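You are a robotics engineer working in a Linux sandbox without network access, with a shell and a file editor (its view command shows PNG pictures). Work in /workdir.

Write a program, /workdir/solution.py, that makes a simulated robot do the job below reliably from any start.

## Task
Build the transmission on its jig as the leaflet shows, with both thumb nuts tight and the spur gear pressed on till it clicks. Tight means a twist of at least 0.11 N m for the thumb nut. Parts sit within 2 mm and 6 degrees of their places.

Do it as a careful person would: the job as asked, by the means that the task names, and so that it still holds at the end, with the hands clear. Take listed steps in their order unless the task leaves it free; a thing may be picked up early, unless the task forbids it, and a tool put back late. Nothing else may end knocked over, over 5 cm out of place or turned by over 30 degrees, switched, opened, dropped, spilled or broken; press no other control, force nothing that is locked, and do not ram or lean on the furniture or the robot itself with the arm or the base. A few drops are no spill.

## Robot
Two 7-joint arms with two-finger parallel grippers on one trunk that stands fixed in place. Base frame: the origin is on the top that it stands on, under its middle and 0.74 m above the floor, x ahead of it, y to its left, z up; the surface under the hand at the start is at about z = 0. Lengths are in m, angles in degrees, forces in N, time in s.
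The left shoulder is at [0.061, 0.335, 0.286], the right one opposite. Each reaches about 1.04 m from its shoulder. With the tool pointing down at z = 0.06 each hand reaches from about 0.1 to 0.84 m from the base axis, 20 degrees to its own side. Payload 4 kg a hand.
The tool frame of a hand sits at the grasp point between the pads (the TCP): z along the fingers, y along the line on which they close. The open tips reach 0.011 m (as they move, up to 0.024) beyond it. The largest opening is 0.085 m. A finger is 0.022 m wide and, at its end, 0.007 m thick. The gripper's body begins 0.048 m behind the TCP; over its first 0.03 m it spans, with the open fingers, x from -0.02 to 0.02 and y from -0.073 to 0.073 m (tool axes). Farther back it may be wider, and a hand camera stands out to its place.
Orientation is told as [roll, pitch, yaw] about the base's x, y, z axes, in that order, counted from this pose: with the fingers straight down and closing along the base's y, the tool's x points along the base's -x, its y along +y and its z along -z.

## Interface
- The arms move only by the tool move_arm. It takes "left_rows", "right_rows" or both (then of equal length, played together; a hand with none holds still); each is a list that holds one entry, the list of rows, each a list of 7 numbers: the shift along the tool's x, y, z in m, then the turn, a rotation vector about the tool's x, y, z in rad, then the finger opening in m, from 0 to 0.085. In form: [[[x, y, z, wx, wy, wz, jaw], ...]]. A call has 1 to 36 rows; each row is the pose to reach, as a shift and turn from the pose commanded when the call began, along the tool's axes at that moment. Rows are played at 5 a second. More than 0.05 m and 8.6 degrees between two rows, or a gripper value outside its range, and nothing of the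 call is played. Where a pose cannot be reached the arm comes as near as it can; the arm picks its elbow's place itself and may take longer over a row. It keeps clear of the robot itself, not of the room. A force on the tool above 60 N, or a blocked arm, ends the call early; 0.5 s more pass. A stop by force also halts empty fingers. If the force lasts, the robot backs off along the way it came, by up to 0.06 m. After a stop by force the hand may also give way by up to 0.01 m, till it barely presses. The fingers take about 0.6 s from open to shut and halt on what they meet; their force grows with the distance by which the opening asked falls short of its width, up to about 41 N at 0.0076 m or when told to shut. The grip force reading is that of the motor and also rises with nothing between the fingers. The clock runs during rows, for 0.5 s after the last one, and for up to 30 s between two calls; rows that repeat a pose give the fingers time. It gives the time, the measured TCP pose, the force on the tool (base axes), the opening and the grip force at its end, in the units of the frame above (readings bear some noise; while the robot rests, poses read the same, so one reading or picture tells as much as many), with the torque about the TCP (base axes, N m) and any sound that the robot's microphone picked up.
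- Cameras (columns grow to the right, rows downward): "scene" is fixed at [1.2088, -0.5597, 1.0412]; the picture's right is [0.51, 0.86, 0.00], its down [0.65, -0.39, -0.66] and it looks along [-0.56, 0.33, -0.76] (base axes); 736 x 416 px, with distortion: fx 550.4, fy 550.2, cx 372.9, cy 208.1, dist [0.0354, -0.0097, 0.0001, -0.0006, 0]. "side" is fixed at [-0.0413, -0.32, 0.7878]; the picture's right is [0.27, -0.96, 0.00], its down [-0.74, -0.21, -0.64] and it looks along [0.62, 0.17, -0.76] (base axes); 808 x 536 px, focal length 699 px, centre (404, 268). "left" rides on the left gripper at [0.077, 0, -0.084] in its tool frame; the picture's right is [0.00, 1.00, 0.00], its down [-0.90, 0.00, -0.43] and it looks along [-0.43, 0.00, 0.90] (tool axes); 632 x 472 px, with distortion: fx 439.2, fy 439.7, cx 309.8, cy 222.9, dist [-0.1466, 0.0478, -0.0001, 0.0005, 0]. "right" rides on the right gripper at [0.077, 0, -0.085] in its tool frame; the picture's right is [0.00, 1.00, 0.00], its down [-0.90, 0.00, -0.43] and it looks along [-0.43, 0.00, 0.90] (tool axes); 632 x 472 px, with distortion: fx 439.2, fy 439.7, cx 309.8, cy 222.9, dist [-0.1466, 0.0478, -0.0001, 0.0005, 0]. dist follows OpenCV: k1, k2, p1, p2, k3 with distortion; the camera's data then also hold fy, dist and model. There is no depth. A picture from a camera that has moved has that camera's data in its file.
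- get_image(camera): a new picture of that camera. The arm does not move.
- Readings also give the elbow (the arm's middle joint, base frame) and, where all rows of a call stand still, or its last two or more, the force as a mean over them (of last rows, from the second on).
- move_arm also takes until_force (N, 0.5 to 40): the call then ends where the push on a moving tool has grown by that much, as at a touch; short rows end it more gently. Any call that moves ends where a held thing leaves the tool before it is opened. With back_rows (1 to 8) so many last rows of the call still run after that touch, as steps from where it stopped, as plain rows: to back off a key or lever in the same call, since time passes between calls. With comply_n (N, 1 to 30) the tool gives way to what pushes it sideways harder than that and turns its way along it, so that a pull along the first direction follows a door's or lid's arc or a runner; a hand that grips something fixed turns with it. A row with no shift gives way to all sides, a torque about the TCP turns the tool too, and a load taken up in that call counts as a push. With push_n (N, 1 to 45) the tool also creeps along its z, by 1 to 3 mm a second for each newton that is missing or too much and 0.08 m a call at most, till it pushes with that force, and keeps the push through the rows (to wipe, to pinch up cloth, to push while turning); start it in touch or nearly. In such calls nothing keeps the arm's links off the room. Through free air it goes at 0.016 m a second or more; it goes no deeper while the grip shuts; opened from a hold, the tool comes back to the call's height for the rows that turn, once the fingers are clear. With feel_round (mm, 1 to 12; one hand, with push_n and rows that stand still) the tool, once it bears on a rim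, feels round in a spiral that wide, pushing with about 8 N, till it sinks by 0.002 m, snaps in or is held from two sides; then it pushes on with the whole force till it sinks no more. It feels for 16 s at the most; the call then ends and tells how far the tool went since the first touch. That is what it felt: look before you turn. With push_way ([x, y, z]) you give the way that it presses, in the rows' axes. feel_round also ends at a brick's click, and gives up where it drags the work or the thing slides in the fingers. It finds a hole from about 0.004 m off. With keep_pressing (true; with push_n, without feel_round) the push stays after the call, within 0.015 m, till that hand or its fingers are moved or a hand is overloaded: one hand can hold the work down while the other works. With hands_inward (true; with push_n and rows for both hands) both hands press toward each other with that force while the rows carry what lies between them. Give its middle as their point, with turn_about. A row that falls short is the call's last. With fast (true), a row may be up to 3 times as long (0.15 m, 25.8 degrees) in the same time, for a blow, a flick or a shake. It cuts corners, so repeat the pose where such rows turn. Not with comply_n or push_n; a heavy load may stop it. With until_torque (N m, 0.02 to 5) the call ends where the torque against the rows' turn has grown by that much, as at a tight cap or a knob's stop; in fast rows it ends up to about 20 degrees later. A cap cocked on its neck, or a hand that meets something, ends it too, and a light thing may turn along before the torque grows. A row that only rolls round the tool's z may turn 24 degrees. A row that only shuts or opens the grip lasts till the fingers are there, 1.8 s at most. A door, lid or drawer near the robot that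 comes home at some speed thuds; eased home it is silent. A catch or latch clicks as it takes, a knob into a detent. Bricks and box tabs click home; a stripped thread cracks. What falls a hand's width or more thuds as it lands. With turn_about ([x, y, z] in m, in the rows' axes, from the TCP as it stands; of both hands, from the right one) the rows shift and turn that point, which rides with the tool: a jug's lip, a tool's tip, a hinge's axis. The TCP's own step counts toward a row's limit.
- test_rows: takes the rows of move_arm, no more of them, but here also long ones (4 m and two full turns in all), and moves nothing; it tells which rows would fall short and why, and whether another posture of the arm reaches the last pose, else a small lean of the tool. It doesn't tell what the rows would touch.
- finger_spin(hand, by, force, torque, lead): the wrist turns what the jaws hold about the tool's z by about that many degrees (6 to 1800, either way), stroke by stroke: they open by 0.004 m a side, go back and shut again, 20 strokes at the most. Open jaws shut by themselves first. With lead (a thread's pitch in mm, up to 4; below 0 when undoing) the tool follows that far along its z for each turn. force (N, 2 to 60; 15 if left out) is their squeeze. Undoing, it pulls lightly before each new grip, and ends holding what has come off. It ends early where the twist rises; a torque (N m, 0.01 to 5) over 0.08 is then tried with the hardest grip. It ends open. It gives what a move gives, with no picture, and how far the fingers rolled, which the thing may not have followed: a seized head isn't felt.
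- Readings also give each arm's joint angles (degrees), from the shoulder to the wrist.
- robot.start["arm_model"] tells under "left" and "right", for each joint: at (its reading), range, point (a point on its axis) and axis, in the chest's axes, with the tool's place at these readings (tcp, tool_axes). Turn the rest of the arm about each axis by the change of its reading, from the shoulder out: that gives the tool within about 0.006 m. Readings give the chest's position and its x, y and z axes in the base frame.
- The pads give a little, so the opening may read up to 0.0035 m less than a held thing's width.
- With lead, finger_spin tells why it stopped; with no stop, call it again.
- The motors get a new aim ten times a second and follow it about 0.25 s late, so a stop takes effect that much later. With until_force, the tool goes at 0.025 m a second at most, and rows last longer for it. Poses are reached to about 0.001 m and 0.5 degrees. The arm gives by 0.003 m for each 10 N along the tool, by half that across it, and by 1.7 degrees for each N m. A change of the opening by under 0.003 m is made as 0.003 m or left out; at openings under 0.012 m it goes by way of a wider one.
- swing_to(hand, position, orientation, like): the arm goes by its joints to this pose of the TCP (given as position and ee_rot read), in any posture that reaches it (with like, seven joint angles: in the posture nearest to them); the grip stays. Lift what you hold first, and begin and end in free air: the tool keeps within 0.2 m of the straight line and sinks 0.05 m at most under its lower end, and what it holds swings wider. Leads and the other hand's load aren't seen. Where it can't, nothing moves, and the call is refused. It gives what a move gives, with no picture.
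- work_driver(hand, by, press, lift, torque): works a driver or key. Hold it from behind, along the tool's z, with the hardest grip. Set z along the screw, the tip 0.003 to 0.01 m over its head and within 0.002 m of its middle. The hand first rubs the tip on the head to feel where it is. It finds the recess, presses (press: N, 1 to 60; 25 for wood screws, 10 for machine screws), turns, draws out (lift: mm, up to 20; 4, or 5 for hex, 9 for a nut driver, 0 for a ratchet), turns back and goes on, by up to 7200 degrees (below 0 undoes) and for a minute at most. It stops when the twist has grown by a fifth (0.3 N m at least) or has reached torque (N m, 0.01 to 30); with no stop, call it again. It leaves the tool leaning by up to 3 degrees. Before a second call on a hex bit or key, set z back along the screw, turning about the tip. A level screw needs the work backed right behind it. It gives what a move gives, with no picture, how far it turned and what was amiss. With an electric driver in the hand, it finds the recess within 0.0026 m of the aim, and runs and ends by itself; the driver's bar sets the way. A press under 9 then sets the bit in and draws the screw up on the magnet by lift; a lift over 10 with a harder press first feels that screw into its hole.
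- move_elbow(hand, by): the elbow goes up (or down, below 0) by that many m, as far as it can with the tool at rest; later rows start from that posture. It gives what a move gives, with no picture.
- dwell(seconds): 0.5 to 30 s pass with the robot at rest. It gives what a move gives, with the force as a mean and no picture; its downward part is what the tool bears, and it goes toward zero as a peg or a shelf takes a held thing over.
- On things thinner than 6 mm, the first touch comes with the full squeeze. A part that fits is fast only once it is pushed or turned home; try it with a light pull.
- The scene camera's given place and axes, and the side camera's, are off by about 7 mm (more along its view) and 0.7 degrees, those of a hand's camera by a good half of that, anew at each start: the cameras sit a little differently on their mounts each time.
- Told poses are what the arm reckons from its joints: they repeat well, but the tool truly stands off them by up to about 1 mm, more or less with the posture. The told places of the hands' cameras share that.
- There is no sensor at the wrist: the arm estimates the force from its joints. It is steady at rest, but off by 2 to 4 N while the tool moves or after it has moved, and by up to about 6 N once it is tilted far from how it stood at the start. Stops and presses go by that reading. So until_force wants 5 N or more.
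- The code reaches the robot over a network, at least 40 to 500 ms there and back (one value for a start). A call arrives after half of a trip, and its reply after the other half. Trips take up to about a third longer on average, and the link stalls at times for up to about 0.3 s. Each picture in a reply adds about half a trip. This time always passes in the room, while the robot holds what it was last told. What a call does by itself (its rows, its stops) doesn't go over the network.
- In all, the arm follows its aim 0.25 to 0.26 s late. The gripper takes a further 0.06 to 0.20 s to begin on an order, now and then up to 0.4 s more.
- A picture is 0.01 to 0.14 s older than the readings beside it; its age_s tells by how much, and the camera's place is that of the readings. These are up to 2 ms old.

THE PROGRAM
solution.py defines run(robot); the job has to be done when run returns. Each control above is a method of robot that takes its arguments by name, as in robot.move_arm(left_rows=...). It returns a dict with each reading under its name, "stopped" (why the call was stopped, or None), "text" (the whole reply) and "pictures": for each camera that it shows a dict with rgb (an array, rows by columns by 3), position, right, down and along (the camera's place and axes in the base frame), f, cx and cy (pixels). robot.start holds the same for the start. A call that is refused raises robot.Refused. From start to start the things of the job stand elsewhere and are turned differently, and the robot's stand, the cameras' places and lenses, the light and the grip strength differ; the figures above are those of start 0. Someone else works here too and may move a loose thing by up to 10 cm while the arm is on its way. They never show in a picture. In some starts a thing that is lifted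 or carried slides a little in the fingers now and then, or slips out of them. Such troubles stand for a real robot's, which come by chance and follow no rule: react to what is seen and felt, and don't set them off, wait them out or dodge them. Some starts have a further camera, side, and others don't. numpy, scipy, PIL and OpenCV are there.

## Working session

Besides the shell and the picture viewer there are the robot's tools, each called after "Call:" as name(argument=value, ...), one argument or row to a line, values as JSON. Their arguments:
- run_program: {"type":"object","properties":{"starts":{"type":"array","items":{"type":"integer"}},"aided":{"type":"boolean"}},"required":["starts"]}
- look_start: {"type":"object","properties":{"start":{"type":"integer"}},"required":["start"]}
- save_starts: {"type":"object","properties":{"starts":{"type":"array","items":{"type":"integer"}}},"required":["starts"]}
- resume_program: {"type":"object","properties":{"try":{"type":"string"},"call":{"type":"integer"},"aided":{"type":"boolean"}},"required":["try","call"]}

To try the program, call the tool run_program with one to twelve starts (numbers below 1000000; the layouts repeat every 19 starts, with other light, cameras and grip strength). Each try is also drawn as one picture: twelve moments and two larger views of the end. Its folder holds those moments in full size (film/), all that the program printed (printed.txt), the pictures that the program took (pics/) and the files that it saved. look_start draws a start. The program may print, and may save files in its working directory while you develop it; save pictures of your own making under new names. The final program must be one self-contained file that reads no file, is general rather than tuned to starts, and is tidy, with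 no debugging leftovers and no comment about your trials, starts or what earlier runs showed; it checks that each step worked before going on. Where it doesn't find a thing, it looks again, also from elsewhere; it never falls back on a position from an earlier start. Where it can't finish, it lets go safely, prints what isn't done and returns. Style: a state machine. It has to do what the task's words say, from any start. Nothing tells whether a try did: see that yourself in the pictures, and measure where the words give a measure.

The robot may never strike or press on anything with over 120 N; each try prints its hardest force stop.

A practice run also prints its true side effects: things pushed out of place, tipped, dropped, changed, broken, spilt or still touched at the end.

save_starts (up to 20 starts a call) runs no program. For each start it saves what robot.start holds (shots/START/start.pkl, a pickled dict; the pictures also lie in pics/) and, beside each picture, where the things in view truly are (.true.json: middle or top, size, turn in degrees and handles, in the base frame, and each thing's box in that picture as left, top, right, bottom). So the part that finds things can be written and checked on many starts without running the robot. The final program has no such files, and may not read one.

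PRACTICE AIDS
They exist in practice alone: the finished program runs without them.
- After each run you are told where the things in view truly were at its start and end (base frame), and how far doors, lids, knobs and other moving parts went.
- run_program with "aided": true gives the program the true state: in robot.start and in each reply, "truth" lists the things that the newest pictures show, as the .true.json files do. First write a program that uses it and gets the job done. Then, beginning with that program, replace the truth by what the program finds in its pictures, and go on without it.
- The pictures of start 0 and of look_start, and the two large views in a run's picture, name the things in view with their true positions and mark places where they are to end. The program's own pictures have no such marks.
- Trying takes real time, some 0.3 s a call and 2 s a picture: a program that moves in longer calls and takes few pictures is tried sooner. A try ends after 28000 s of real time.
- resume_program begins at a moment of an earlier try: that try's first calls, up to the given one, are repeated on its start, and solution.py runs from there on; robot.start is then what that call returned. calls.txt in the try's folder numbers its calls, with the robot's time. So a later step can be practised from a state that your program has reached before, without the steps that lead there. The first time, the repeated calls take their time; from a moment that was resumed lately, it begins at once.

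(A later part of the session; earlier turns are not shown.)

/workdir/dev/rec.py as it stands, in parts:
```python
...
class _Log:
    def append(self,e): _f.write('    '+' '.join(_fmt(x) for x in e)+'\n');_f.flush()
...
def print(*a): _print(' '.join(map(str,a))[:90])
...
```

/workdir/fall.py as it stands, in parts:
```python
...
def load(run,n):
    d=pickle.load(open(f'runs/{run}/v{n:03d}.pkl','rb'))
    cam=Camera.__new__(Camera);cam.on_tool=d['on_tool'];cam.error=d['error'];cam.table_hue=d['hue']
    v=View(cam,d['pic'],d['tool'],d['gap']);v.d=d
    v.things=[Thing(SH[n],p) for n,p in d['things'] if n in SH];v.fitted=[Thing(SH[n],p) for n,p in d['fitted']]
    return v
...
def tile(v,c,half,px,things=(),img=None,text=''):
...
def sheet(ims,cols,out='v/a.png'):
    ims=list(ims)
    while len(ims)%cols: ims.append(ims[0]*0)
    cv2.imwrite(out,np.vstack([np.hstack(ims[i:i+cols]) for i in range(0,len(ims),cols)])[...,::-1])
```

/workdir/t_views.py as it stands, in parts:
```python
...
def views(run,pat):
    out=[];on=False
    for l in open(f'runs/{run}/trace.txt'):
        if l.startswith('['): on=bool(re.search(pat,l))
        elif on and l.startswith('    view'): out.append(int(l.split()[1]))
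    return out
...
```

```bash
cd /workdir && cat src/g_job.py
```

```text
# ---------------------------------------------------------------- the job

PARKED = (360, 290, 470, 0, 0, 25)
SWEEP = ((260, 270, 20), (350, 270, 0), (520, 270, 0), (660, 260, -5), (760, 240, -22))
SWEEP_LANES = (-80, -210, -10)
ROUND_THE_JIG = ((0, 30), (-100, 15), (-190, 30), (-280, 15))
PROBES = ((0, 0), (1.6, 0), (-1.6, 0), (0, 1), (0, -1), (1.6, 1), (-1.6, -1), (1.6, -1), (-1.6, 1), (3.2, 0), (-3.2, 0))
GEARS = (DIFFERENTIAL, IDLER, TOP_SHAFT)
NUT_TORQUE = 0.18
MOST_SETBACKS = 10


@dataclass
class Step:
    """One step of the leaflet.

    Heights are those of the part's underside: in its seat, where it can first touch the
    work, and below which it is caught and can be let go. The finger tips press it with
    press_force at most, at press_height and press_x, with the opening press_jaw.
    """
    name: str
    shape: Shape
    x: float
    y: float
    seat: float
    entry: float
    caught: float
    press_force: float = 0.0
    press_height: float = 0.0
    press_jaw: float = 0.0
    press_x: float = 0.0


STEPS = [
    Step("lower bearing", BEARING, 0, 0, 29.0, 34.0, 33.2, 48, 8, 12),
    Step("differential gear", DIFFERENTIAL, 0, 0, 21.5, 37.0, 31.0, 15, 58),
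    Step("idler gear", IDLER, IDLER_X, 0, 26.0, 34.0, 30.5, 12, 40),
    Step("top shaft", TOP_SHAFT, TOP_X, 0, 26.3, 34.0, 30.5, 12, 59),
    Step("cover", COVER, 0, 0, 44.0, 78.0, 50.0, 25, 14, 28, STUD_X),
    Step("first thumb nut", NUT, STUD_X, STUD_Y, 58.0, 69.0, 65.0),
    Step("second thumb nut", NUT, STUD_X, -STUD_Y, 58.0, 69.0, 65.0),
    Step("upper bearing", BEARING, 0, 0, 58.0, 79.5, 77.0, 50, 8, 17),
    Step("spur gear", SPUR, TOP_X, 0, 72.3, 85.3, 80.0, 50, 15),
]


class Job:
    """The state machine: each state does its work and returns the next one."""

    def __init__(self, robot):
        self.robot, self.arm = robot, Arm(robot, "right")
        self.camera = Camera(robot.start["pictures"]["right"], self.arm.pose)
        self.scene, self.jig, self.fitted = Scene(), None, []
        self.todo = list(STEPS)
        self.part = self.grasp = self.in_hand = self.gripped = self.work = self.height = None
        self.views, self.first_round, self.barred, self.bare = [], [], [], None
        self.setbacks = self.searches = self.probes = self.presses = self.spin = self.pad_middle = 0

    def run(self):
        state = self.prepare
        while state:
            try:
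                state = state()
            except (Trouble, self.robot.Refused) as trouble:
                print(f"{self.step.name}: {trouble}")
                state = self.retry(1, self.recover) if state != self.finish else None
        print("Not done: " + ", ".join(step.name for step in self.todo) if self.todo else "The transmission is built.")

    # -- helpers

    @property
    def step(self):
        return self.todo[0] if self.todo else STEPS[-1]

    def retry(self, setback, state):
        """The state, unless this step has had too many setbacks."""
        self.setbacks += setback
        return state if self.setbacks <= MOST_SETBACKS else self.finish

    def others(self, part):
        return [thing for thing in self.scene.things + ROBOT_POSTS if thing is not part]

    def missing(self):
        """The shapes of the parts still to be fitted whose places are not known, the easiest to find first."""
        shapes = [step.shape for step in self.todo]
        for thing in self.scene.things:
            if thing.shape in shapes and thing not in self.fitted:
                shapes.remove(thing.shape)
        return sorted(shapes, key=lambda shape: (shape is TOP_SHAFT, -shape.radius))

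    def look(self):
        self.arm.rest()
        picture = self.robot.get_image(camera="right")["pictures"]["right"]
        return View(self.camera, picture, self.arm.pose, self.arm.gap)

    def body(self, jaw):
        """Points on the hand and on what it holds, in the tool frame."""
        if self.in_hand is None:
            return hand_points(jaw)
        return np.r_[hand_points(self.grasp.width), carry(self.in_hand, self.part.shape.hull)]

    def go_home(self):
        self.arm.call("swing_to", position=list(HOME[:3] / 1000), orientation=[0, 0, 0], like=HOME_JOINTS)

    def travel(self, goal, jaw=None, then=()):
        """Goes to a pose from which the poses in then are in reach; False if there is no way."""
        body = self.body(self.arm.gap if jaw is None else max(jaw, self.arm.gap))
        for rows in islice(routes(self.arm, goal, body, self.others(None), 40 if self.in_hand is None else 25), 8):
            if self.arm.can_play(rows, then):
                if not self.arm.play(rows, jaw):
                    raise Trouble(self.arm.why)
                return True
        return False

    def holds(self):
        return -3 < self.arm.gap - self.grasp.width < 2 and "left the tool" not in self.arm.why

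    def check_hold(self):
        if not self.holds():
            self.in_hand = None
            raise Trouble(f"not in the fingers, which read {self.arm.gap:.1f} mm")

    def let_go(self, spare):
        self.arm.set_jaw(self.grasp.width + spare)
        self.in_hand = None

    def seat(self, height):
        """The part's pose over its seat."""
        return self.work @ flat(self.step.x, self.step.y, height, self.spin)

    def held_height(self):
        return (self.arm.pose @ self.in_hand)[2, 3] - self.work[2, 3]

    def tool_over_seat(self, tip_height, gap):
        """The tool's pose over the seat, with its finger tips at a height."""
        return self.seat(tip_height + overhang(gap)) @ frame((self.step.press_x, 0, 0), CAMERA_AHEAD)

    def find_work(self, view, hiding):
        """Takes the jig's place from this picture, which makes up for the arm's error in this posture."""
        seen, match = align(self.jig, [view], [1.5, 1.5, 0.4, 0.1, 0.1, 0.3], hiding, reaches=(6, 4, 3, 2.5, 2))
        LOG.append(("jig", (seen.pose - self.jig.pose)[:3, 3], heading(seen.pose[:3, 0]), match))
        pose = seen.pose if match > 0.5 and np.linalg.norm(seen.centre - self.jig.centre) < 3 else self.jig.pose
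        self.work = flat(*pose[:3, 3], heading(pose[:3, 0]))

    def measure_hold(self, view, slid):
        """Fits the held part to the picture, across the tool or, if it slid, along it; tells whether it matches."""
        shape, axes, fits = self.part.shape, view.tool[:3, :3], []
        shifts = np.array(list(product(np.arange(-4, 4.1, 0.5), (-0.5, 0, 0.5), [0])))[:, ::-1 if slid else 1] @ axes.T
        if shape is COVER:
            spread = [1.5, 0.5, 2, 1, 3, 3] if slid else [1.5, 1.5, 0.2, 0.2, 0.2, 3]
            turns, reaches = product([0], *[(-4, -2, 0, 2, 4) if slid else [0]] * 2), WIDE_REACHES[3 * slid:]
        else:
            spread = [0.3, 0.3, 2, 0.3, 1, 0.01] if slid else [1.5, 1.5, 0.2, 0.2, 0.2, 0.01]
            turns, reaches = [(0, 0, 0)], WIDE_REACHES[4:]
        for by in turns:
            guess = likeliest(Thing(shape, view.tool @ frame(axes=turn(by)) @ self.in_hand), shifts, [view])
            fits.append(align(guess, [view], spread, axes=axes, reaches=reaches))
        seen, match = max(fits, key=lambda fit: fit[1])
        LOG.append(("hold", (inverse(view.tool) @ seen.pose - self.in_hand)[:3, 3], turned_by(seen.pose, view.tool @ self.in_hand), match))
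        if match < (0.8 if slid and shape is COVER else 0.7):
            return False
        self.in_hand = inverse(view.tool) @ seen.pose
        return True

    def still_held(self, view):
        """Whether the part's place in the fingers is still known, after taking up a slide."""
        slid = slide(Thing(self.part.shape, self.gripped.tool @ self.in_hand), self.gripped, view)
        LOG.append(("slid", slid))
        if self.part.shape in GEARS:
            return slid < 7
        return slid < 1 or self.measure_hold(view, True)

    def shows_in_seat(self):
        """Looks for the part on its seat's axis, from two sides if need be; gives it or None."""
        step, others = self.step, [self.jig, *self.fitted]
        shifts = np.array(list(product((-0.6, 0, 0.6), (-0.6, 0, 0.6), np.arange(-0.5, step.entry - step.seat, 0.5))))
        for side in (0, 90):
            self.spin = 0
            part = Thing(step.shape, self.seat(step.seat))
            self.spin = side
            self.travel(self.tool_over_seat(max(part.centre[2] + 75, step.entry + step.press_height + 20), 45), 45)
            view = self.look()
            self.find_work(view, [part, *self.fitted])
            self.spin = 0
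            part.pose = self.seat(step.seat)
            seen, match = align(likeliest(part, shifts, [view], others), [view], [0.4, 0.4, 1.5, 1, 1, 0.01], others)
            sure = sureness(seen, match, [view], others)
            LOG.append(("check", seen.centre - part.centre, seen.tilt, match, sure))
            if sure > 0.5:
                return seen
        return None

    def sweep(self):
        """Pictures along the table, on another lane each time."""
        lane, views = SWEEP_LANES[self.searches % len(SWEEP_LANES)], []
        self.searches += 1
        for x, z, lean in SWEEP:
            if self.travel(tool_pose([x, lane, z, 0, lean, 0]), OPEN):
                views.append(self.look())
        if not views:
            raise Trouble("the arm cannot go over the table")
        return views

    def circle(self):
        """Pictures of the jig from all sides."""
        views = []
        for yaw, slant in ROUND_THE_JIG:
            axes = turn(UP * yaw) @ turn([0, 25.5 - slant, 0]) @ FINGERS_DOWN
            eye = self.camera.on_tool @ [0, 0, 250, 1]
            if self.travel(frame(self.jig.centre - axes @ eye[:3], axes)):
                views.append(self.look())
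        return views

    def circle_again(self):
        """The same pictures of the jig as at first, with what is new on it marked."""
        views = []
        for before in self.first_round:
            if self.travel(before.tool):
                view = self.look()
                view.compare(before, view.covered(self.jig.bodies) * (1 - view.covered(bodies_of(self.fitted), 3)))
                views.append(view)
        return views

    def look_round(self, point):
        """Three pictures of a point from close by, from sides that lie well apart."""
        options, views = list(viewpoints(point, self.camera, self.others(None))), []

        def cost(option):
            apart = min([50] + [angle_between(option[1], view.pose[:3, 2]) for view in views])
            return option[2] - apart + turned_by(option[0], self.arm.aim) / 25

        for _ in range(min(8, len(options))):
            options.sort(key=cost)
            if len(views) < 3 and self.travel(options.pop(0)[0], OPEN):
                views.append(self.look())
        return views

    def locate(self, shape, spot, views=()):
        """Looks for a part from close by; tells whether it lies there, and notes how."""
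        spot = spot * [1, 1, 0] + (self.scene.floor(spot) + 15) * UP
        views = self.look_round(spot) + [view for view in showing(views, spot) if view.paint("new").any() and self.jig.distance(spot[None])[0] < 25]
        thing, sure = self.scene.study(shape, views, spot) if len(views) > 1 else (None, 0.0)
        LOG.append(("located", shape.name, spot, thing and thing.centre, thing and thing.tilt, sure))
        if sure > 0.45:
            self.scene.things.append(thing)
        return sure > 0.45

    def take_stock(self, views):
        """Finds the leaflet and the gear block, and keeps those parts that still lie where they lay."""
        parts = [thing for thing in self.scene.things if thing.shape in PINCHES and thing not in self.fitted]
        leaflet = find_leaflet(views)
        self.scene.things = [self.jig, *self.fitted, *parts] + [leaflet] * bool(leaflet)
        for part in parts:
            near = showing(views, part.centre)[:5]
            seen, sure = self.scene.settle(part, near, [part], False)
            LOG.append(("kept", part.shape.name, seen.centre - part.centre, sure))
            if near and (sure < 0.45 or np.linalg.norm(seen.centre - part.centre) > 3):
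                self.scene.things.remove(part)
        block, sure = self.scene.find(BLOCK, views)
        if sure > 0.4:
            self.scene.things.append(block)
        self.views, self.bare, self.barred = views, from_above(views, "table", 0.0) > 0.5, []

    # -- states

    def prepare(self):
        """Parks the left arm and brings the right one into its working posture."""
        Arm(self.robot, "left").move(tool_pose(PARKED))
        joints = self.arm.reading("joint angles")
        if abs(joints[0]) > 90 or joints[1] < 0:
            self.go_home()
        return self.survey

    def survey(self):
        """Finds the jig, the camera's true place on the hand, and the parts."""
        views = self.sweep()
        hues = np.concatenate([log_colours(view.rgb)[:270:4, ::4, :2] for view in views[:4]])
        self.camera.table_hue = np.median(hues, (0, 1))
        jig, sure = Scene().find(JIG, views)
        if sure < 0.15:
            raise Trouble("the jig is not in sight")
        leaflet = find_leaflet(views)
        self.jig, self.scene.things = jig, [jig] + [leaflet] * bool(leaflet)
        try:
            self.first_round = self.circle()
            fullest = max(views, key=lambda view: view.shows(carry(jig.pose, JIG.points)).sum())
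            self.jig = calibrate(jig, [fullest] + self.first_round)
        except Trouble:
            self.jig = None
            raise
        self.work = self.jig.pose
        self.take_stock(views + self.first_round)
        return self.study

    def search(self):
        """Looks the whole table over again."""
        self.take_stock(self.sweep() + self.circle_again())
        return self.study

    def study(self):
        """Finds the parts that are missing. Those that may have fallen over are looked at from close by."""
        untouched = self.part is None
        for shape in sorted(self.missing(), key=lambda shape: untouched or shape is not self.step.shape):
            part, sure = self.scene.find(shape, self.views)
            LOG.append(("stock", shape.name, part and part.centre, sure))
            if untouched and sure > 0.7:
                self.scene.things.append(part)
                continue
            spots = self.scene.leads(shape, self.views)
            if sure > 0.4 and all(np.linalg.norm((spot - part.centre)[:2]) > 15 for spot in spots):
                spots.insert(0 if sure > 0.7 else len(spots), part.centre)
            if not any(self.locate(shape, spot, self.views) for spot in spots) and untouched and sure > SURE:
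                self.scene.things.append(part)
        return self.choose

    def choose(self):
        """Chooses the part for this step and the way to grasp it."""
        options = []
        for part in self.scene.things:
            if part.shape is self.step.shape and part not in self.fitted:
                grasp = best_grasp(part, self.others(part), self.arm.aim, self.barred)
                if grasp:
                    on_jig = part.hull[:, 2].min() > 5 and self.jig.distance(part.hull).min() < 25
                    options.append((grasp.cost + crowding(way_out(part, self.others(part))[1]) - 500 * on_jig, part, grasp))
        if not options:
            raise Trouble("no such part is in sight and in reach")
        _, self.part, self.grasp = min(options, key=lambda option: option[0])
        LOG.append(("grasp", stance_of(self.grasp.tool).round(), self.grasp.width, self.grasp.jaw, self.grasp.left, self.grasp.cost))
        if self.travel(self.grasp.stand_off, self.grasp.jaw, [self.grasp.tool]):
            return self.inspect
        self.barred.append(self.grasp.tool)
        return self.choose

    def inspect(self):
        """Looks at the part and its neighbours from close by, and corrects the grasp."""
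        view, part = self.look(), self.part
        nearby = self.scene.near(part.centre, 45, but=[part])
        seen, sure = self.scene.settle(likeliest(part, square(6, 0.6), [view], nearby), [view], [part], False)
        LOG.append(("seen", seen.centre - part.centre, seen.tilt, sure))
        if sure < SURE:
            self.scene.things.remove(part)
            if not self.locate(part.shape, part.centre):
                raise Trouble("the part is not where it was")
            return self.retry(0.5, self.choose)
        part.pose = seen.pose
        for thing in nearby:
            if thing.shape not in (LEAFLET, JIG) and thing not in self.fitted:
                seen, sure = self.scene.settle(thing, [view], but=[thing])
                if sure > 0.7 and np.linalg.norm(seen.centre - thing.centre) < 4:
                    thing.pose = seen.pose
        grasp = best_grasp(part, self.others(part), self.arm.aim, self.barred)
        if not grasp or turned_by(grasp.tool, self.arm.aim) > 8 or np.linalg.norm((grasp.stand_off - self.arm.aim)[:3, 3]) > 10:
            return self.retry(0.25, self.choose)
        self.grasp = grasp
        return self.pick

    def pick(self):
        """Grips the part and lifts it."""
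        arm, grasp, part = self.arm, self.grasp, self.part
        arm.move(grasp.tool @ frame((0, 0, 15 - STAND_OFF)), grasp.jaw, step=10)
        if not arm.move(grasp.tool, step=5, until_force=7):
            self.barred.append(grasp.tool)
            raise Trouble("the fingers met something on the way down: " + arm.why)
        arm.set_jaw(0)
        self.gripped = self.look()
        self.check_hold()
        self.scene.things.remove(part)
        self.in_hand = between_pads(inverse(arm.pose) @ part.pose, inverse(part.pose) @ grasp.tool, self.pad_middle)
        if part.shape not in GEARS and grasp.left < 0 and self.measure_hold(self.gripped, False) and part.shape is BEARING:
            self.pad_middle = self.in_hand[1, 3]
        aside = way_out(part, self.others(part))[0]
        rise = [2 * UP, 3 * UP + aside, 15 * UP + aside, 30 * UP + aside]
        arm.play(frame(rise) @ arm.aim)
        self.check_hold()
        return self.bring if grasp.left < 0 else self.retry(0.25, self.set_down)

    def set_down(self):
        """Sets the part down on a free spot, as upright as it can, to take it again with a better grasp."""
        arm = self.arm
        options = set_downs(self.part.shape, self.in_hand, self.grasp.width, arm.aim, self.bare, self.others(None))
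        for tool, lying in islice(options, 15):
            if self.travel(frame(25 * UP) @ tool, then=[tool]):
                break
        else:
            raise Trouble("no free spot to set the part down")
        self.check_hold()
        arm.move(frame(5 * UP) @ tool, step=5, until_force=6)
        list(arm.bear_down(tool[:3, 3], 2.5, 1.5))
        arm.relax()
        self.check_hold()
        LOG.append(("stood", stance_of(tool).round(), (arm.pose - tool)[:3, 3], Thing(lying.shape, tool @ self.in_hand).tilt))
        self.let_go(12)
        self.scene.things.append(lying)
        self.barred = []
        arm.move(arm.aim @ frame((0, 0, -STAND_OFF)), step=15)
        return self.choose

    def bring(self):
        """Carries the part over its seat."""
        step, things = self.step, self.scene.things + ROBOT_POSTS
        if step.shape is not COVER:
            self.in_hand = self.in_hand @ flat(yaw=heading(inverse(self.in_hand)[:3, 0]))
        fingers = np.r_[hand_points(self.grasp.width), hand_points(self.grasp.width + 6)]
        for self.spin in (0,) if step.shape is COVER else (0, 30, -30, 60, -60, 90, -90, 180):
            tool = self.seat(step.seat + 4) @ inverse(self.in_hand)
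            over = self.seat(step.entry + 40) @ inverse(self.in_hand)
            if clearance(swept(carry(tool, fingers), 40 * UP), things) > 0 and self.travel(over, then=[tool]):
                self.check_hold()
                self.probes = 0
                return self.offer
        raise Trouble("no way to the seat")

    def offer(self):
        """Measures the part against the jig and lowers it into its seat; if it lands beside, tries the next spot."""
        arm, step = self.arm, self.step
        arm.move(self.seat(step.entry + 14) @ inverse(self.in_hand), step=5, until_force=8)
        view = self.look()
        self.check_hold()
        if not self.still_held(view):
            raise Trouble("the part has slid in the fingers")
        self.find_work(view, [Thing(step.shape, view.tool @ self.in_hand), *self.fitted])
        tool = self.seat(0) @ flat(*PROBES[self.probes]) @ inverse(self.in_hand)
        for over in (7, 3.5):
            arm.move(frame((step.entry + over) * UP) @ tool, step=3, until_force=8)
        for above, sank in arm.bear_down(tool[:3, 3] + step.seat * UP, 5 if step.shape is COVER else 8):
            if above < 1.2 and sank < 1:
                break
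        self.height = self.held_height()
        arm.relax()
        self.check_hold()
        LOG.append(("height", self.height))
        if self.height > step.caught:
            self.probes += 1
            arm.shift(max(0, step.entry + 6 - self.height) * UP, step=5)
            if self.probes == len(PROBES):
                raise Trouble("the part does not go into its seat")
            return self.offer
        self.let_go(6 if step.shape is BEARING else 10)
        if step.shape is NUT:
            return self.screw
        arm.shift(35 * UP, step=12)
        return self.press if step.shape in (BEARING, SPUR) or abs(self.height - step.seat) > 1.2 else self.check

    def press(self):
        """Presses the part home with the finger tips."""
        arm, step = self.arm, self.step
        target = self.tool_over_seat(step.seat + step.press_height, step.press_jaw)
        self.presses += 1
        arm.set_jaw(step.press_jaw)
        for over in (14, 7, 4):
            arm.move(frame((self.height - step.seat + over) * UP) @ target, step=8, until_force=8)
        for above, sank in arm.bear_down(target[:3, 3], step.press_force):
            if "snap" in arm.heard if step.shape is SPUR else above < 0.9 and sank < 0.4:
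                break
        home = "snap" in arm.heard if step.shape is SPUR else abs(arm.pose[2, 3] - target[2, 3]) < 1.6
        LOG.append(("pressed", (arm.pose - target)[2, 3], arm.force, arm.heard))
        arm.relax()
        arm.shift(35 * UP, step=12)
        if not home:
            raise Trouble("the part does not go home")
        return self.check

    def screw(self):
        """Runs the nut down and tightens it."""
        arm = self.arm
        for _ in range(6):
            arm.move(self.tool_over_seat(self.height + 4.5, 18.6))
            arm.call("finger_spin", by=1200, force=15, torque=NUT_TORQUE, lead=0.8)
            self.height = arm.pose[2, 3] - self.tool_over_seat(4.5, 18.6)[2, 3]
            LOG.append(("spun", self.height, arm.reply["text"].split("\n")[-1:]))
            if "rose to the torque" in arm.reply["text"]:
                arm.shift(45 * UP, step=15)
                arm.call("move_elbow", by=0.3)
                return self.check
            self.spin = heading((inverse(self.work) @ arm.pose)[:3, 0])
        raise Trouble("the nut does not come tight")

    def check(self):
        """Sees that the part sits in its place."""
        step = self.step
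        if not self.shows_in_seat():
            raise Trouble("the part does not show in its place")
        self.fitted.append(Thing(step.shape, self.seat(step.seat)))
        self.scene.things.append(self.fitted[-1])
        self.todo.pop(0)
        self.barred, self.arm.heard, self.setbacks, self.presses = [], "", 0, 0
        return self.choose if self.todo else self.finish

    def recover(self):
        """Gets the hand clear; then sets down what it holds, or finds out where the part is."""
        arm = self.arm
        if self.in_hand is not None and not self.holds():
            self.in_hand = None
        if self.in_hand is None:
            arm.set_jaw(arm.gap + 5)
        arm.shift(max(0, 150 - arm.aim[2, 3]) * UP, step=15)
        arm.call("move_elbow", by=0.3)
        if self.in_hand is not None:
            return self.set_down
        if not self.jig:
            return self.survey
        seen = self.shows_in_seat()
        if not seen or self.presses > 2:
            self.presses = 0
            return self.search
        self.height = seen.pose[2, 3] - self.work[2, 3]
        return self.screw if self.step.shape is NUT else self.press

    def finish(self):
        """Puts down what the hand still holds and leaves it clear of everything."""
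        if self.in_hand is not None:
            self.arm.shift(-self.arm.aim[2, 3] * UP, step=5, until_force=6)
        self.arm.set_jaw(self.arm.gap + 10)
        self.arm.shift(max(0, 200 - self.arm.aim[2, 3]) * UP)


def run(robot):
    Job(robot).run()
```

```bash
cd /workdir && cat dev/rec.py dev/slip.py tr3.sh t_views.py fall.py; ls runs | tail -30; du -sh runs; df -h /workdir | tail -1
```

```text
import pickle as _pk, time as _tm
_job=None;_f=open('trace.txt','w');_n=[0]
def _fmt(v):
    if isinstance(v,np.ndarray): return np.array2string(v,precision=2,suppress_small=True,max_line_width=200)
    if isinstance(v,(float,np.floating)): return f'{v:.2f}'
    if isinstance(v,(tuple,list)): return '('+' '.join(_fmt(x) for x in v)+')'
    return str(v)
class _Log:
    def append(self,e): _f.write('    '+' '.join(_fmt(x) for x in e)+'\n');_f.flush()
LOG=_Log()
class _Robot:
    def __init__(s,r): s.r=r;s.start=r.start;s.Refused=r.Refused;s.calls=0;s.truth=r.start.get('truth')
    def __getattr__(s,k):
        f=getattr(s.r,k)
        def g(**a):
            s.calls+=1;r=f(**a)
            if r.get('truth'): s.truth=r['truth']
            L=[l for l in r.get('text','').split('\n') if l.startswith(('heard','stopped')) and 'as much as was asked' not in l or 'out of reach' in l or 'fall short' in l]
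            if L: LOG.append(('!',s.calls,k,' | '.join(L)[:300]))
            return r
        return g
_SH={x.name:x for x in (JIG,BLOCK,LEAFLET,BEARING,DIFFERENTIAL,IDLER,TOP_SHAFT,COVER,NUT,SPUR,POST)}
_CL={c.__name__:c for c in (Thing,Grasp,Scene,Camera)}
def _pack(o,memo):
    if isinstance(o,Shape): return ('@shape',o.name)
    if isinstance(o,Step): return ('@step',o.name)
    if type(o).__name__ in _CL:
        if id(o) in memo: return ('@ref',id(o))
        memo.add(id(o));return ('@obj',type(o).__name__,id(o),{k:_pack(v,memo) for k,v in vars(o).items()})
    if isinstance(o,View): return ('@view',o.run,o.n,_pack(o.camera,memo),np.packbits(o.maps['new']>0) if o.maps['new'].any() else None)
    if isinstance(o,list): return [_pack(x,memo) for x in o]
    return o
def _unpack(o,memo):
    if isinstance(o,tuple) and o and isinstance(o[0],str) and o[0][:1]=='@':
        if o[0]=='@shape': return _SH[o[1]]
        if o[0]=='@step': return [x for x in STEPS if x.name==o[1]][0]
        if o[0]=='@view':
            run=o[1] or RESUME[0];d=_pk.load(open(f'/workdir/runs/{run}/v{o[2]:03d}.pkl','rb'));v=View(_unpack(o[3],memo),d['pic'],d['tool'],d['gap']);v.run,v.n=run,o[2]
            if o[4] is not None: v.maps['new']=np.unpackbits(o[4]).reshape(v.rgb.shape[:2]).astype(np.float32)
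            return v
        if o[0]=='@ref': return memo[o[1]]
        c=globals()[o[1]];x=memo[o[2]]=c.__new__(c);x.__dict__.update({k:_unpack(v,memo) for k,v in o[3].items()})
        return x
    if isinstance(o,list): return [_unpack(x,memo) for x in o]
    return o
def _save(job,name):
    memo=set();d={k:_pack(v,memo) for k,v in vars(job).items() if k not in('robot','arm')}
    with open('states.pkl','ab') as f: _pk.dump((job.robot.calls,name,d,job.arm.aim,job.arm.jaw,job.arm.heard),f)
def _restore(job,run,call):
    with open(f'/workdir/runs/{run}/states.pkl','rb') as f:
        while True:
            c,name,d,aim,jaw,heard=_pk.load(f)
            if c==call: break
    memo={};job.__dict__.update({k:_unpack(v,memo) for k,v in d.items()});job.arm.aim,job.arm.jaw,job.arm.heard=aim,jaw,heard;job.robot.calls=call
    return name
def _wrap(name):
    f=getattr(Job,name)
    def g(self):
        _f.write(f"[{self.robot.calls} t{self.arm.reply['time_s']:.0f} c{_tm.process_time():.0f}] {self.step.name}: {name} q{_fmt(self.arm.reading('joint angles').round())}\n");_f.flush();self._state=name;_save(self,name)
        try: return f(self)
        except Exception as e:
            _f.write(f'    TROUBLE {type(e).__name__} {e}\n');_f.flush();raise
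    setattr(Job,name,g)
for _k,_v in list(vars(Job).items()):
    if _k in 'prepare survey search study choose inspect pick set_down bring offer press screw check recover finish'.split() or _k in globals().get('MORE_STATES',()): _wrap(_k)
def _look(self):
    self.arm.rest();p=self.robot.get_image(camera='right')['pictures']['right'];v=View(self.camera,p,self.arm.pose,self.arm.gap)
    d=dict(pic=p,tool=self.arm.pose,work=self.work,gap=self.arm.gap,state=self._state,step=self.step.name,error=self.camera.error,on_tool=self.camera.on_tool,hue=self.camera.table_hue,in_hand=self.in_hand,
           things=[(t.shape.name,t.pose) for t in self.scene.things],fitted=[(t.shape.name,t.pose) for t in self.fitted],part=self.part and (self.part.shape.name,self.part.pose),truth=self.robot.truth,call=self.robot.calls)
    _pk.dump(d,open(f'v{_n[0]:03d}.pkl','wb'));LOG.append(('view',_n[0]));v.run,v.n=None,_n[0];_n[0]+=1
    return v
Job.look=_look
_print=print
def print(*a): _print(' '.join(map(str,a))[:90])
def run(robot):
    global _job
    cv2.setNumThreads(1)
    r=_Robot(robot)
    if 'RESUME' in globals():
        if 'right' not in (r.start.get('pictures') or {}): r.start=dict(r.start,pictures=robot.get_image(camera='right')['pictures'])
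        _job=Job(r);_job.prepare=getattr(_job,_restore(_job,*RESUME))
    else: _job=Job(r)
    try: _job.run()
    except Exception as e:
        import traceback;_f.write('    CRASH '+traceback.format_exc());_f.flush();print('CRASH',repr(e)[:150])
# practice only: open the fingers on the way, once for each step, to get fallen parts
_rng=np.random.default_rng();_done=set();_rows=Arm.rows;_play=Arm.play;_cut=[None]
def _r(self,poses,jaw):
    rows=_rows(self,poses,jaw)
    if _cut[0] is not None:
        for r in rows[_cut[0]:]: r[6]=min(85,_job.grasp.width+14)/1000
    return rows
def _p(self,poses,jaw=None,**o):
    j=_job
    if j and j.in_hand is not None and j._state=='bring' and j.step.name not in _done:
        _done.add(j.step.name)
        if _rng.random()<SLIP.get(j.step.shape,0):
            poses=poses[:20];poses=np.r_[poses,poses[-1:],poses[-1:]][:20];_cut[0]=int(_rng.integers(0,max(1,len(poses)-2)) if _rng.random()>OVER else max(0,len(poses)-4))
            LOG.append(('INJECT',_cut[0],len(poses),poses[_cut[0]][:3,3].round()))
            _play(self,poses,jaw,**o);_cut[0]=None
            _play(self,self.aim[None],0);return True
    return _play(self,poses,jaw,**o)
Arm.rows=_r;Arm.play=_p
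SLIP={BEARING:.5,DIFFERENTIAL:1,IDLER:1,TOP_SHAFT:1,COVER:.7,NUT:.7,SPUR:.7};OVER=.15
#!/bin/bash
# tr3.sh run regex : like tr2, without poses/kept/jig lines
grep -v "^    pose\|^    kept\|^    jig\|^    view\|move_elbow\|^    stock" runs/$1/trace.txt | sed 's/ q\[.*//; s/  */ /g; s/\[ /[/g; s/ \]/]/g; s/ c[0-9]*\]/]/; s/TROUBLE Trouble/T:/; s/; the commanded.*//; s/ (right hand)//; s/\.\([] ]\)/\1/g' | cut -c1-${W:-110} | awk '/ down /{n++; last=$0; next} {if(n){print " ("n")" last; n=0} print}' | awk '/^\[/{printf "\n%s",$0; next}{printf " |%s",$0}' | grep -E "$2" | grep -v ": search$" | cut -c1-${L:-330} | head -${N:-40}
from fall import *
def views(run,pat):
    out=[];on=False
    for l in open(f'runs/{run}/trace.txt'):
        if l.startswith('['): on=bool(re.search(pat,l))
        elif on and l.startswith('    view'): out.append(int(l.split()[1]))
    return out
if __name__=='__main__':
    ims=[]
    for n in views('023_start9',r'^\[61 '):
        v=load('023_start9',n);c=np.array([263,-157,20.]);print(n,v.shows(c[None]),v.project(c[None]),stance_of(v.tool).round())
        if n<views('023_start9',r'^\[61 ')[2]: ims.append((255*(v.rgb/255)**.8).astype(np.uint8))
    for n in views('023_start0',r'^\[(417|425|445|453) '):
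        v=load('023_start0',n);ims.append((255*(v.rgb/255)**.8).astype(np.uint8))
    sheet(ims,3)
from core import *
import core,pickle,glob,re,os
np.set_printoptions(suppress=True,precision=1,linewidth=170)
SH={s.name:s for s in (JIG,BLOCK,LEAFLET,BEARING,DIFFERENTIAL,IDLER,TOP_SHAFT,COVER,NUT,SPUR)}
NAMES={TOP_SHAFT:'top shaft',IDLER:'idler gear',DIFFERENTIAL:'differential gear',BEARING:'large ball bearing',COVER:'gear cover',NUT:'thumb nut',SPUR:'spur gear'}
def load(run,n):
    d=pickle.load(open(f'runs/{run}/v{n:03d}.pkl','rb'))
    cam=Camera.__new__(Camera);cam.on_tool=d['on_tool'];cam.error=d['error'];cam.table_hue=d['hue']
    v=View(cam,d['pic'],d['tool'],d['gap']);v.d=d
    v.things=[Thing(SH[n],p) for n,p in d['things'] if n in SH];v.fitted=[Thing(SH[n],p) for n,p in d['fitted']]
    return v
def cases(pattern='021_*'):
    out=[]
    for r in sorted(glob.glob('runs/'+pattern)):
        L=open(r+'/trace.txt').read().split('\n')
        for i,l in enumerate(L):
            m=re.match(r'    fallen (.*) \[(.*)\]',l)
            if m:
                ns=[]
                for k in L[i+1:]:
                    if k.startswith('    view'): ns.append(int(k.split()[1]))
                    if k.startswith('[') or len(ns)==3: break
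                if len(ns)==3: out.append((r[5:],SH[m[1]],np.array(m[2].split(),float),ns))
    return out
def get(case):
    run,shape,c,ns=case;views=[load(run,n) for n in ns]
    ts=[t for t in views[-1].d['truth'] if t['name']==NAMES[shape]]
    t=min(ts,key=lambda t:np.linalg.norm(np.array(t['centre'])*1000-c)) if ts else None
    return views,t
def tile(v,c,half,px,things=(),img=None,text=''):
    uv=v.project(c[None])[0];h=half*v.scale(c)
    im=(255*(v.rgb/255)**.8).astype(np.uint8) if img is None else img
    im=cv2.resize(cv2.getRectSubPix(im,(int(2*h),int(2*h)),(float(uv[0]),float(uv[1]))),(px,px),interpolation=cv2.INTER_CUBIC)
    if im.ndim==2: im=cv2.cvtColor(im,cv2.COLOR_GRAY2RGB)
    for t in things:
        P,n=v.edges(t,[])
        for p in (v.project(carry(t.pose,P)) if len(P) else []): cv2.circle(im,tuple(np.round((p-uv)*px/int(2*h)+px/2-.5).astype(int)),0 if px<200 else 1,(255,0,255),-1)
    cv2.putText(im,text,(3,12),0,.4,(255,255,0),1);return im
def sheet(ims,cols,out='v/a.png'):
    ims=list(ims)
    while len(ims)%cols: ims.append(ims[0]*0)
    cv2.imwrite(out,np.vstack([np.hstack(ims[i:i+cols]) for i in range(0,len(ims),cols)])[...,::-1])
021_start12
021_start13
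021_start16
021_start17
021_start2
021_start3
021_start4
021_start5
021_start7
021_start8
022_start0
022_start14
022_start17
022_start2
022_start7
022_start9
023_start0
023_start9
024_start0
024_start1
024_start10
024_start13
024_start14
024_start17
024_start18
024_start2
024_start4
024_start7
024_start8
024_start9
7.0G	runs
/dev/vda        252G  8.5G   73G  11% /
```

```bash
cd /workdir && for s in 0 1 2 4 7 8 9 10 13 14 17 18; do echo "== $s: $(ls runs/024_start$s | wc -l) files; last: $(grep '^\[' runs/024_start$s/trace.txt | tail -1 | cut -c1-90)"; tail -2 runs/024_start$s/trace.txt | cut -c1-160; ls -la --time-style=full-iso runs/024_start$s/trace.txt | cut -c30-75; done; ls runs/024_start14 | grep -v "^v" | head; cat runs/024_start14/printed.txt | head
```

```text
== 0: 36 files; last: [139 t327 c73] differential gear: search q[  8.  44. -40.  83.  30.  64.  37.]
    kept thumb nut [ 0.29 -0.05 -0.02] 0.96
    kept top shaft [ 0.23  0.05 -0.02] 0.80
 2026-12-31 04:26:36.352568060 +0000 runs/024_
== 1: 294 files; last: [1594 t3655 c862] spur gear: finish q[ 28.  43.   2.  68.  -2.  70. -26.]
    check [ 0.43 -0.02 -0.01] 0.25 0.96 0.96
[1594 t3655 c862] spur gear: finish q[ 28.  43.   2.  68.  -2.  70. -26.]
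6 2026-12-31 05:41:15.748731778 +0000 runs/024
== 2: 151 files; last: [907 t2270 c371] spur gear: finish q[ 24.  43.  -5.  67.   3.  70. -29.]
    check [ 0.77 -0.16 -0.36] 0.43 0.94 0.94
[907 t2270 c371] spur gear: finish q[ 24.  43.  -5.  67.   3.  70. -29.]
5 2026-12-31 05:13:20.848670562 +0000 runs/024
== 4: 18 files; last: [52 t113 c54] lower bearing: inspect q[ 12.  24. -20. 129.  17.  29. -16.]
[52 t113 c54] lower bearing: inspect q[ 12.  24. -20. 129.  17.  29. -16.]
    view 12
 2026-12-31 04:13:46.337588765 +0000 runs/024_
== 7: 297 files; last: [1421 t3424 c2818] cover: finish q[ 20.  60.   4.  46.  -8.  88. -16.]
    TROUBLE Trouble no such part is in sight and in reach
[1421 t3424 c2818] cover: finish q[ 20.  60.   4.  46.  -8.  88. -16.]
7 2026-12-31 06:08:08.976790740 +0000 runs/024
== 8: 20 files; last: [75 t120 c46] lower bearing: press q[ 22.  42. -13.  87.  11.  52. -38.]
    down [-0.19  0.16  0.27] [-4.2 -2.1 21.2]
    pressed 0.27 [-4.1 -2.1 21.6] 
 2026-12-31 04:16:27.556545809 +0000 runs/024_
== 9: 23 files; last: [61 t102 c37] lower bearing: search q[ 11.  43. -33.  85.  26.  60.  40.]
    view 16
    view 17
 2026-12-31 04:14:28.992541475 +0000 runs/024_
== 10: 34 files; last: [142 t307 c67] differential gear: study q[  49.   45.   35.   70.  -16.   77. -117.]
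    view 27
    view 28
 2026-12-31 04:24:31.884313538 +0000 runs/024_
== 13: 228 files; last: [1259 t2773 c460] spur gear: finish q[ 26.  43.  -1.  68.   1.  69. -27.]
    check [ 0.67 -0.11  0.05] 0.24 0.94 0.94
[1259 t2773 c460] spur gear: finish q[ 26.  43.  -1.  68.   1.  69. -27.]
2 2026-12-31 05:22:02.116689614 +0000 runs/024
== 14: 24 files; last: [92 t110 c19] differential gear: recover q[ 17.  40. -21.  85.  16.  58. -42.]
    ! 95 move_elbow right hand out of reach, approached as far as the arm can: row 1
    view 15
 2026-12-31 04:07:23.220525914 +0000 runs/024_
== 17: 247 files; last: [1227 t2813 c793] second thumb nut: finish q[  27.   44.  -10.   67.   15.   78. -138.]
    TROUBLE Trouble no such part is in sight and in reach
[1227 t2813 c793] second thumb nut: finish q[  27.   44.  -10.   67.   15.   78. -138.]
3 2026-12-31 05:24:36.152695244 +0000 runs/024
== 18: 264 files; last: [1172 t2874 c533] idler gear: finish q[ 45.  40.  13.  88. -18.  67.  -5.]
    TROUBLE Trouble no such part is in sight and in reach
[1172 t2874 c533] idler gear: finish q[ 45.  40.  13.  88. -18.  67.  -5.]
4 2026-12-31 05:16:17.304677011 +0000 runs/024
calls.txt
film
film.png
pics
printed.txt
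solution.py
states.pkl
trace.txt
differential gear: not in the fingers, which read 0.0 mm
```

```bash
dmesg 2>/dev/null | grep -i -E "oom|killed" | tail -8 | cut -c1-200; cat /sys/fs/cgroup/memory.max /sys/fs/cgroup/memory.peak 2>/dev/null; cat /sys/fs/cgroup/memory.events 2>/dev/null; ps aux --sort=-rss | head -5 | cut -c1-150
```

```text
USER       PID %CPU %MEM    VSZ   RSS TTY      STAT START   TIME COMMAND
root         1  0.8  0.3  66416 14052 ?        S<Ll Dec30   3:37 /process_api --firecracker-init --addr 0.0.0.0:2024 --max-ws-buffer-size 32768 --bloc
agent    22502  0.0  0.1   7112  4228 ?        R    06:15   0:00 ps aux --sort=-rss
agent      450  0.0  0.0   6028  3520 ?        Ss   Dec30   0:00 bash /dev/fd/3
```

```bash
cd /workdir && N=60 L=260 ./tr3.sh 024_start7 "cover:" | head -50
```

```text
[540 t1010] cover: choose | grasp [738 -221 20 -0 -0 170] 64.90 80.90 -1 0.39
[542 t1016] cover: inspect | seen [-1.19 0.3 0.03] 0.04 0.95
[544 t1017] cover: pick | hold [0.06 0.09 -0.06] 0.11 0.85
[550 t1028] cover: bring | INJECT 12 16 [535 -85 136] | T: not in the fingers, which read 0.0 mm
[553 t1036] cover: recover | check [-0.1 -0.59 -0.47] 0.26 0.39 0.12 | check [-0.48 -0.81 4.93] 0.71 0.41 0.10
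[600 t1099] cover: study | located cover [550 -116 23.4] [550.87 -115.32 45.45] 51.54 0.34 | located cover [582 -112 23.4] [550.95 -113.95 38.53] 129.70 0.31 | located cover [518 -116 23.4] [551.41 -115.18 47.23] 50.96 0.35
[640 t1254] cover: choose | T: no such part is in sight and in reach
[640 t1254] cover: recover | check [0.32 -0.59 -0.13] 0.44 0.39 0.10 | check [-0.5 -0.88 4.9] 0.73 0.42 0.10
[688 t1351] cover: study | located cover [554 -116 23.4] [550.35 -112.53 42.57] 129.56 0.27 | located cover [586 -116 23.4] [551.54 -115.34 46.03] 46.18 0.29 | located cover [522 -120 23.4] [549.67 -113.91 48.62] 51.54 0.35
[728 t1505] cover: choose | T: no such part is in sight and in reach
[728 t1505] cover: recover | check [0.17 -0.14 -0.74] 0.42 0.38 0.11 | check [-0.41 0.22 6.46] 0.46 0.38 0.08
[775 t1597] cover: study | located cover [554 -116 23.4] [551.99 -114.37 48.08] 50.04 0.32 | located cover [586 -116 23.4] [552.01 -115.21 46.03] 47.42 0.29 | located cover [522 -116 23.4] [550.9 -112.02 48.06] 119.96 0.32
[814 t1744] cover: choose | T: no such part is in sight and in reach
[814 t1744] cover: recover | check [0.15 -0.12 -0.91] 0.63 0.35 0.10 | check [-0.62 0.57 5.34] 0.87 0.37 0.08
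[861 t1837] cover: study | located cover [554 -116 23.4] [550.55 -115.19 45.68] 51.76 0.33 | located cover [586 -112 23.4] [551.08 -114.32 45.69] 47.92 0.28 | located cover [522 -116 23.4] [552.05 -114.32 48.22] 50.29 0.32
[900 t1984] cover: choose | T: no such part is in sight and in reach
[900 t1984] cover: recover | check [0.19 -0.05 -0.98] 0.67 0.34 0.10 | check [-0.54 -0.79 4.43] 0.07 0.37 0.09
[947 t2071] cover: study | located cover [554 -116 23.4] [550.83 -115.06 45.66] 51.28 0.33 | located cover [586 -116 23.4] [550.96 -113.62 45.59] 47.41 0.29 | located cover [522 -120 23.4] [549.78 -114.12 48.64] 51.41 0.35
[987 t2224] cover: choose | T: no such part is in sight and in reach
[987 t2224] cover: recover | check [0.16 -0.16 -1.04] 0.64 0.40 0.11 | check [-0.54 -0.86 4.3] 0.31 0.43 0.09
[1034 t2313] cover: study | located cover [554 -116 23.4] [550.64 -115.15 45.73] 51.65 0.33 | located cover [586 -116 23.4] [548.84 -111.62 36.67] 134.19 0.20 | located cover [522 -116 23.4] [551.18 -115.18 47.23] 50.38 0.34
[1074 t2466] cover: choose | T: no such part is in sight and in reach
[1074 t2466] cover: recover | check [-0.01 -0 4.01] 0.54 0.33 0.09 | check [-0.46 -0.88 4.92] 0.63 0.44 0.10
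[1121 t2555] cover: study | located cover [554 -116 23.4] [551.97 -114.38 48.18] 50.25 0.31 | located cover [586 -112 23.4] [552.03 -114.37 47.8] 47.11 0.30 | located cover [522 -116 23.4] [550.94 -111.96 48.69] 120.06 0.33
[1160 t2701] cover: choose | T: no such part is in sight and in reach
[1160 t2701] cover: recover | check [0.1 0.02 -1.17] 0.62 0.37 0.11 | check [-0.32 -0.79 5.71] 0.52 0.46 0.11
[1207 t2789] cover: study | located cover [554 -116 23.4] [550.36 -112.52 42.59] 129.75 0.26 | located cover [586 -116 23.4] [551.54 -115.31 46.07] 46.47 0.29 | located cover [522 -120 23.4] [551.09 -114.65 46.87] 51.34 0.34
[1247 t2943] cover: choose | T: no such part is in sight and in reach
[1247 t2943] cover: recover | check [0.15 -0.02 -0.61] 0.38 0.37 0.12 | check [-0.41 -0.18 5.37] 0.32 0.34 0.08
[1294 t3033] cover: study | located cover [554 -116 23.4] [551.17 -115.12 45.42] 50.43 0.31 | located cover [586 -116 23.4] [551.97 -115.25 45.24] 47.27 0.31 | located cover [522 -116 23.4] [551.09 -115.12 44.9] 51.51 0.31
[1334 t3184] cover: choose | T: no such part is in sight and in reach
[1334 t3184] cover: recover | check [-0.03 -0.51 -0.81] 0.37 0.38 0.11 | check [-0.34 -0.83 5.2] 0.58 0.47 0.11
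[1381 t3273] cover: study | located cover [554 -116 23.4] [550.85 -109.86 45.44] 130.27 0.26 | located cover [522 -116 23.4] [550.69 -115.39 44.93] 51.25 0.31 | located cover [586 -112 23.4] [552.29 -114.47 47.53] 46.63 0.30
[1421 t3424] cover: choose | T: no such part is in sight and in reach
[1421 t3424] cover: finish
```

```bash
cd /workdir && export OMP_NUM_THREADS=1 && cat > t_a.py <<'E'
from t_views import *
run='024_start7'
ns=views(run,r'^\[600 ')
print(ns)
ims=[]
for n in ns[:6]:
    v=load(run,n);ims.append(tile(v,np.array([550,-115,45.]),85,420,text=str(n)))
t=[t for t in v.d['truth'] if t['name']=='gear cover'];print(t)
sheet(ims,3)
E
python3 t_a.py | cut -c1-600
```

```text
[100, 101, 102, 103, 104, 105, 106, 107, 108]
[{'name': 'gear cover', 'centre': [0.55, -0.119, 0.046], 'size': [0.116, 0.093, 0.019], 'yaw': 2.0, 'tilt': 65, 'foot_top_z': [0.0, 0.093]}]
```

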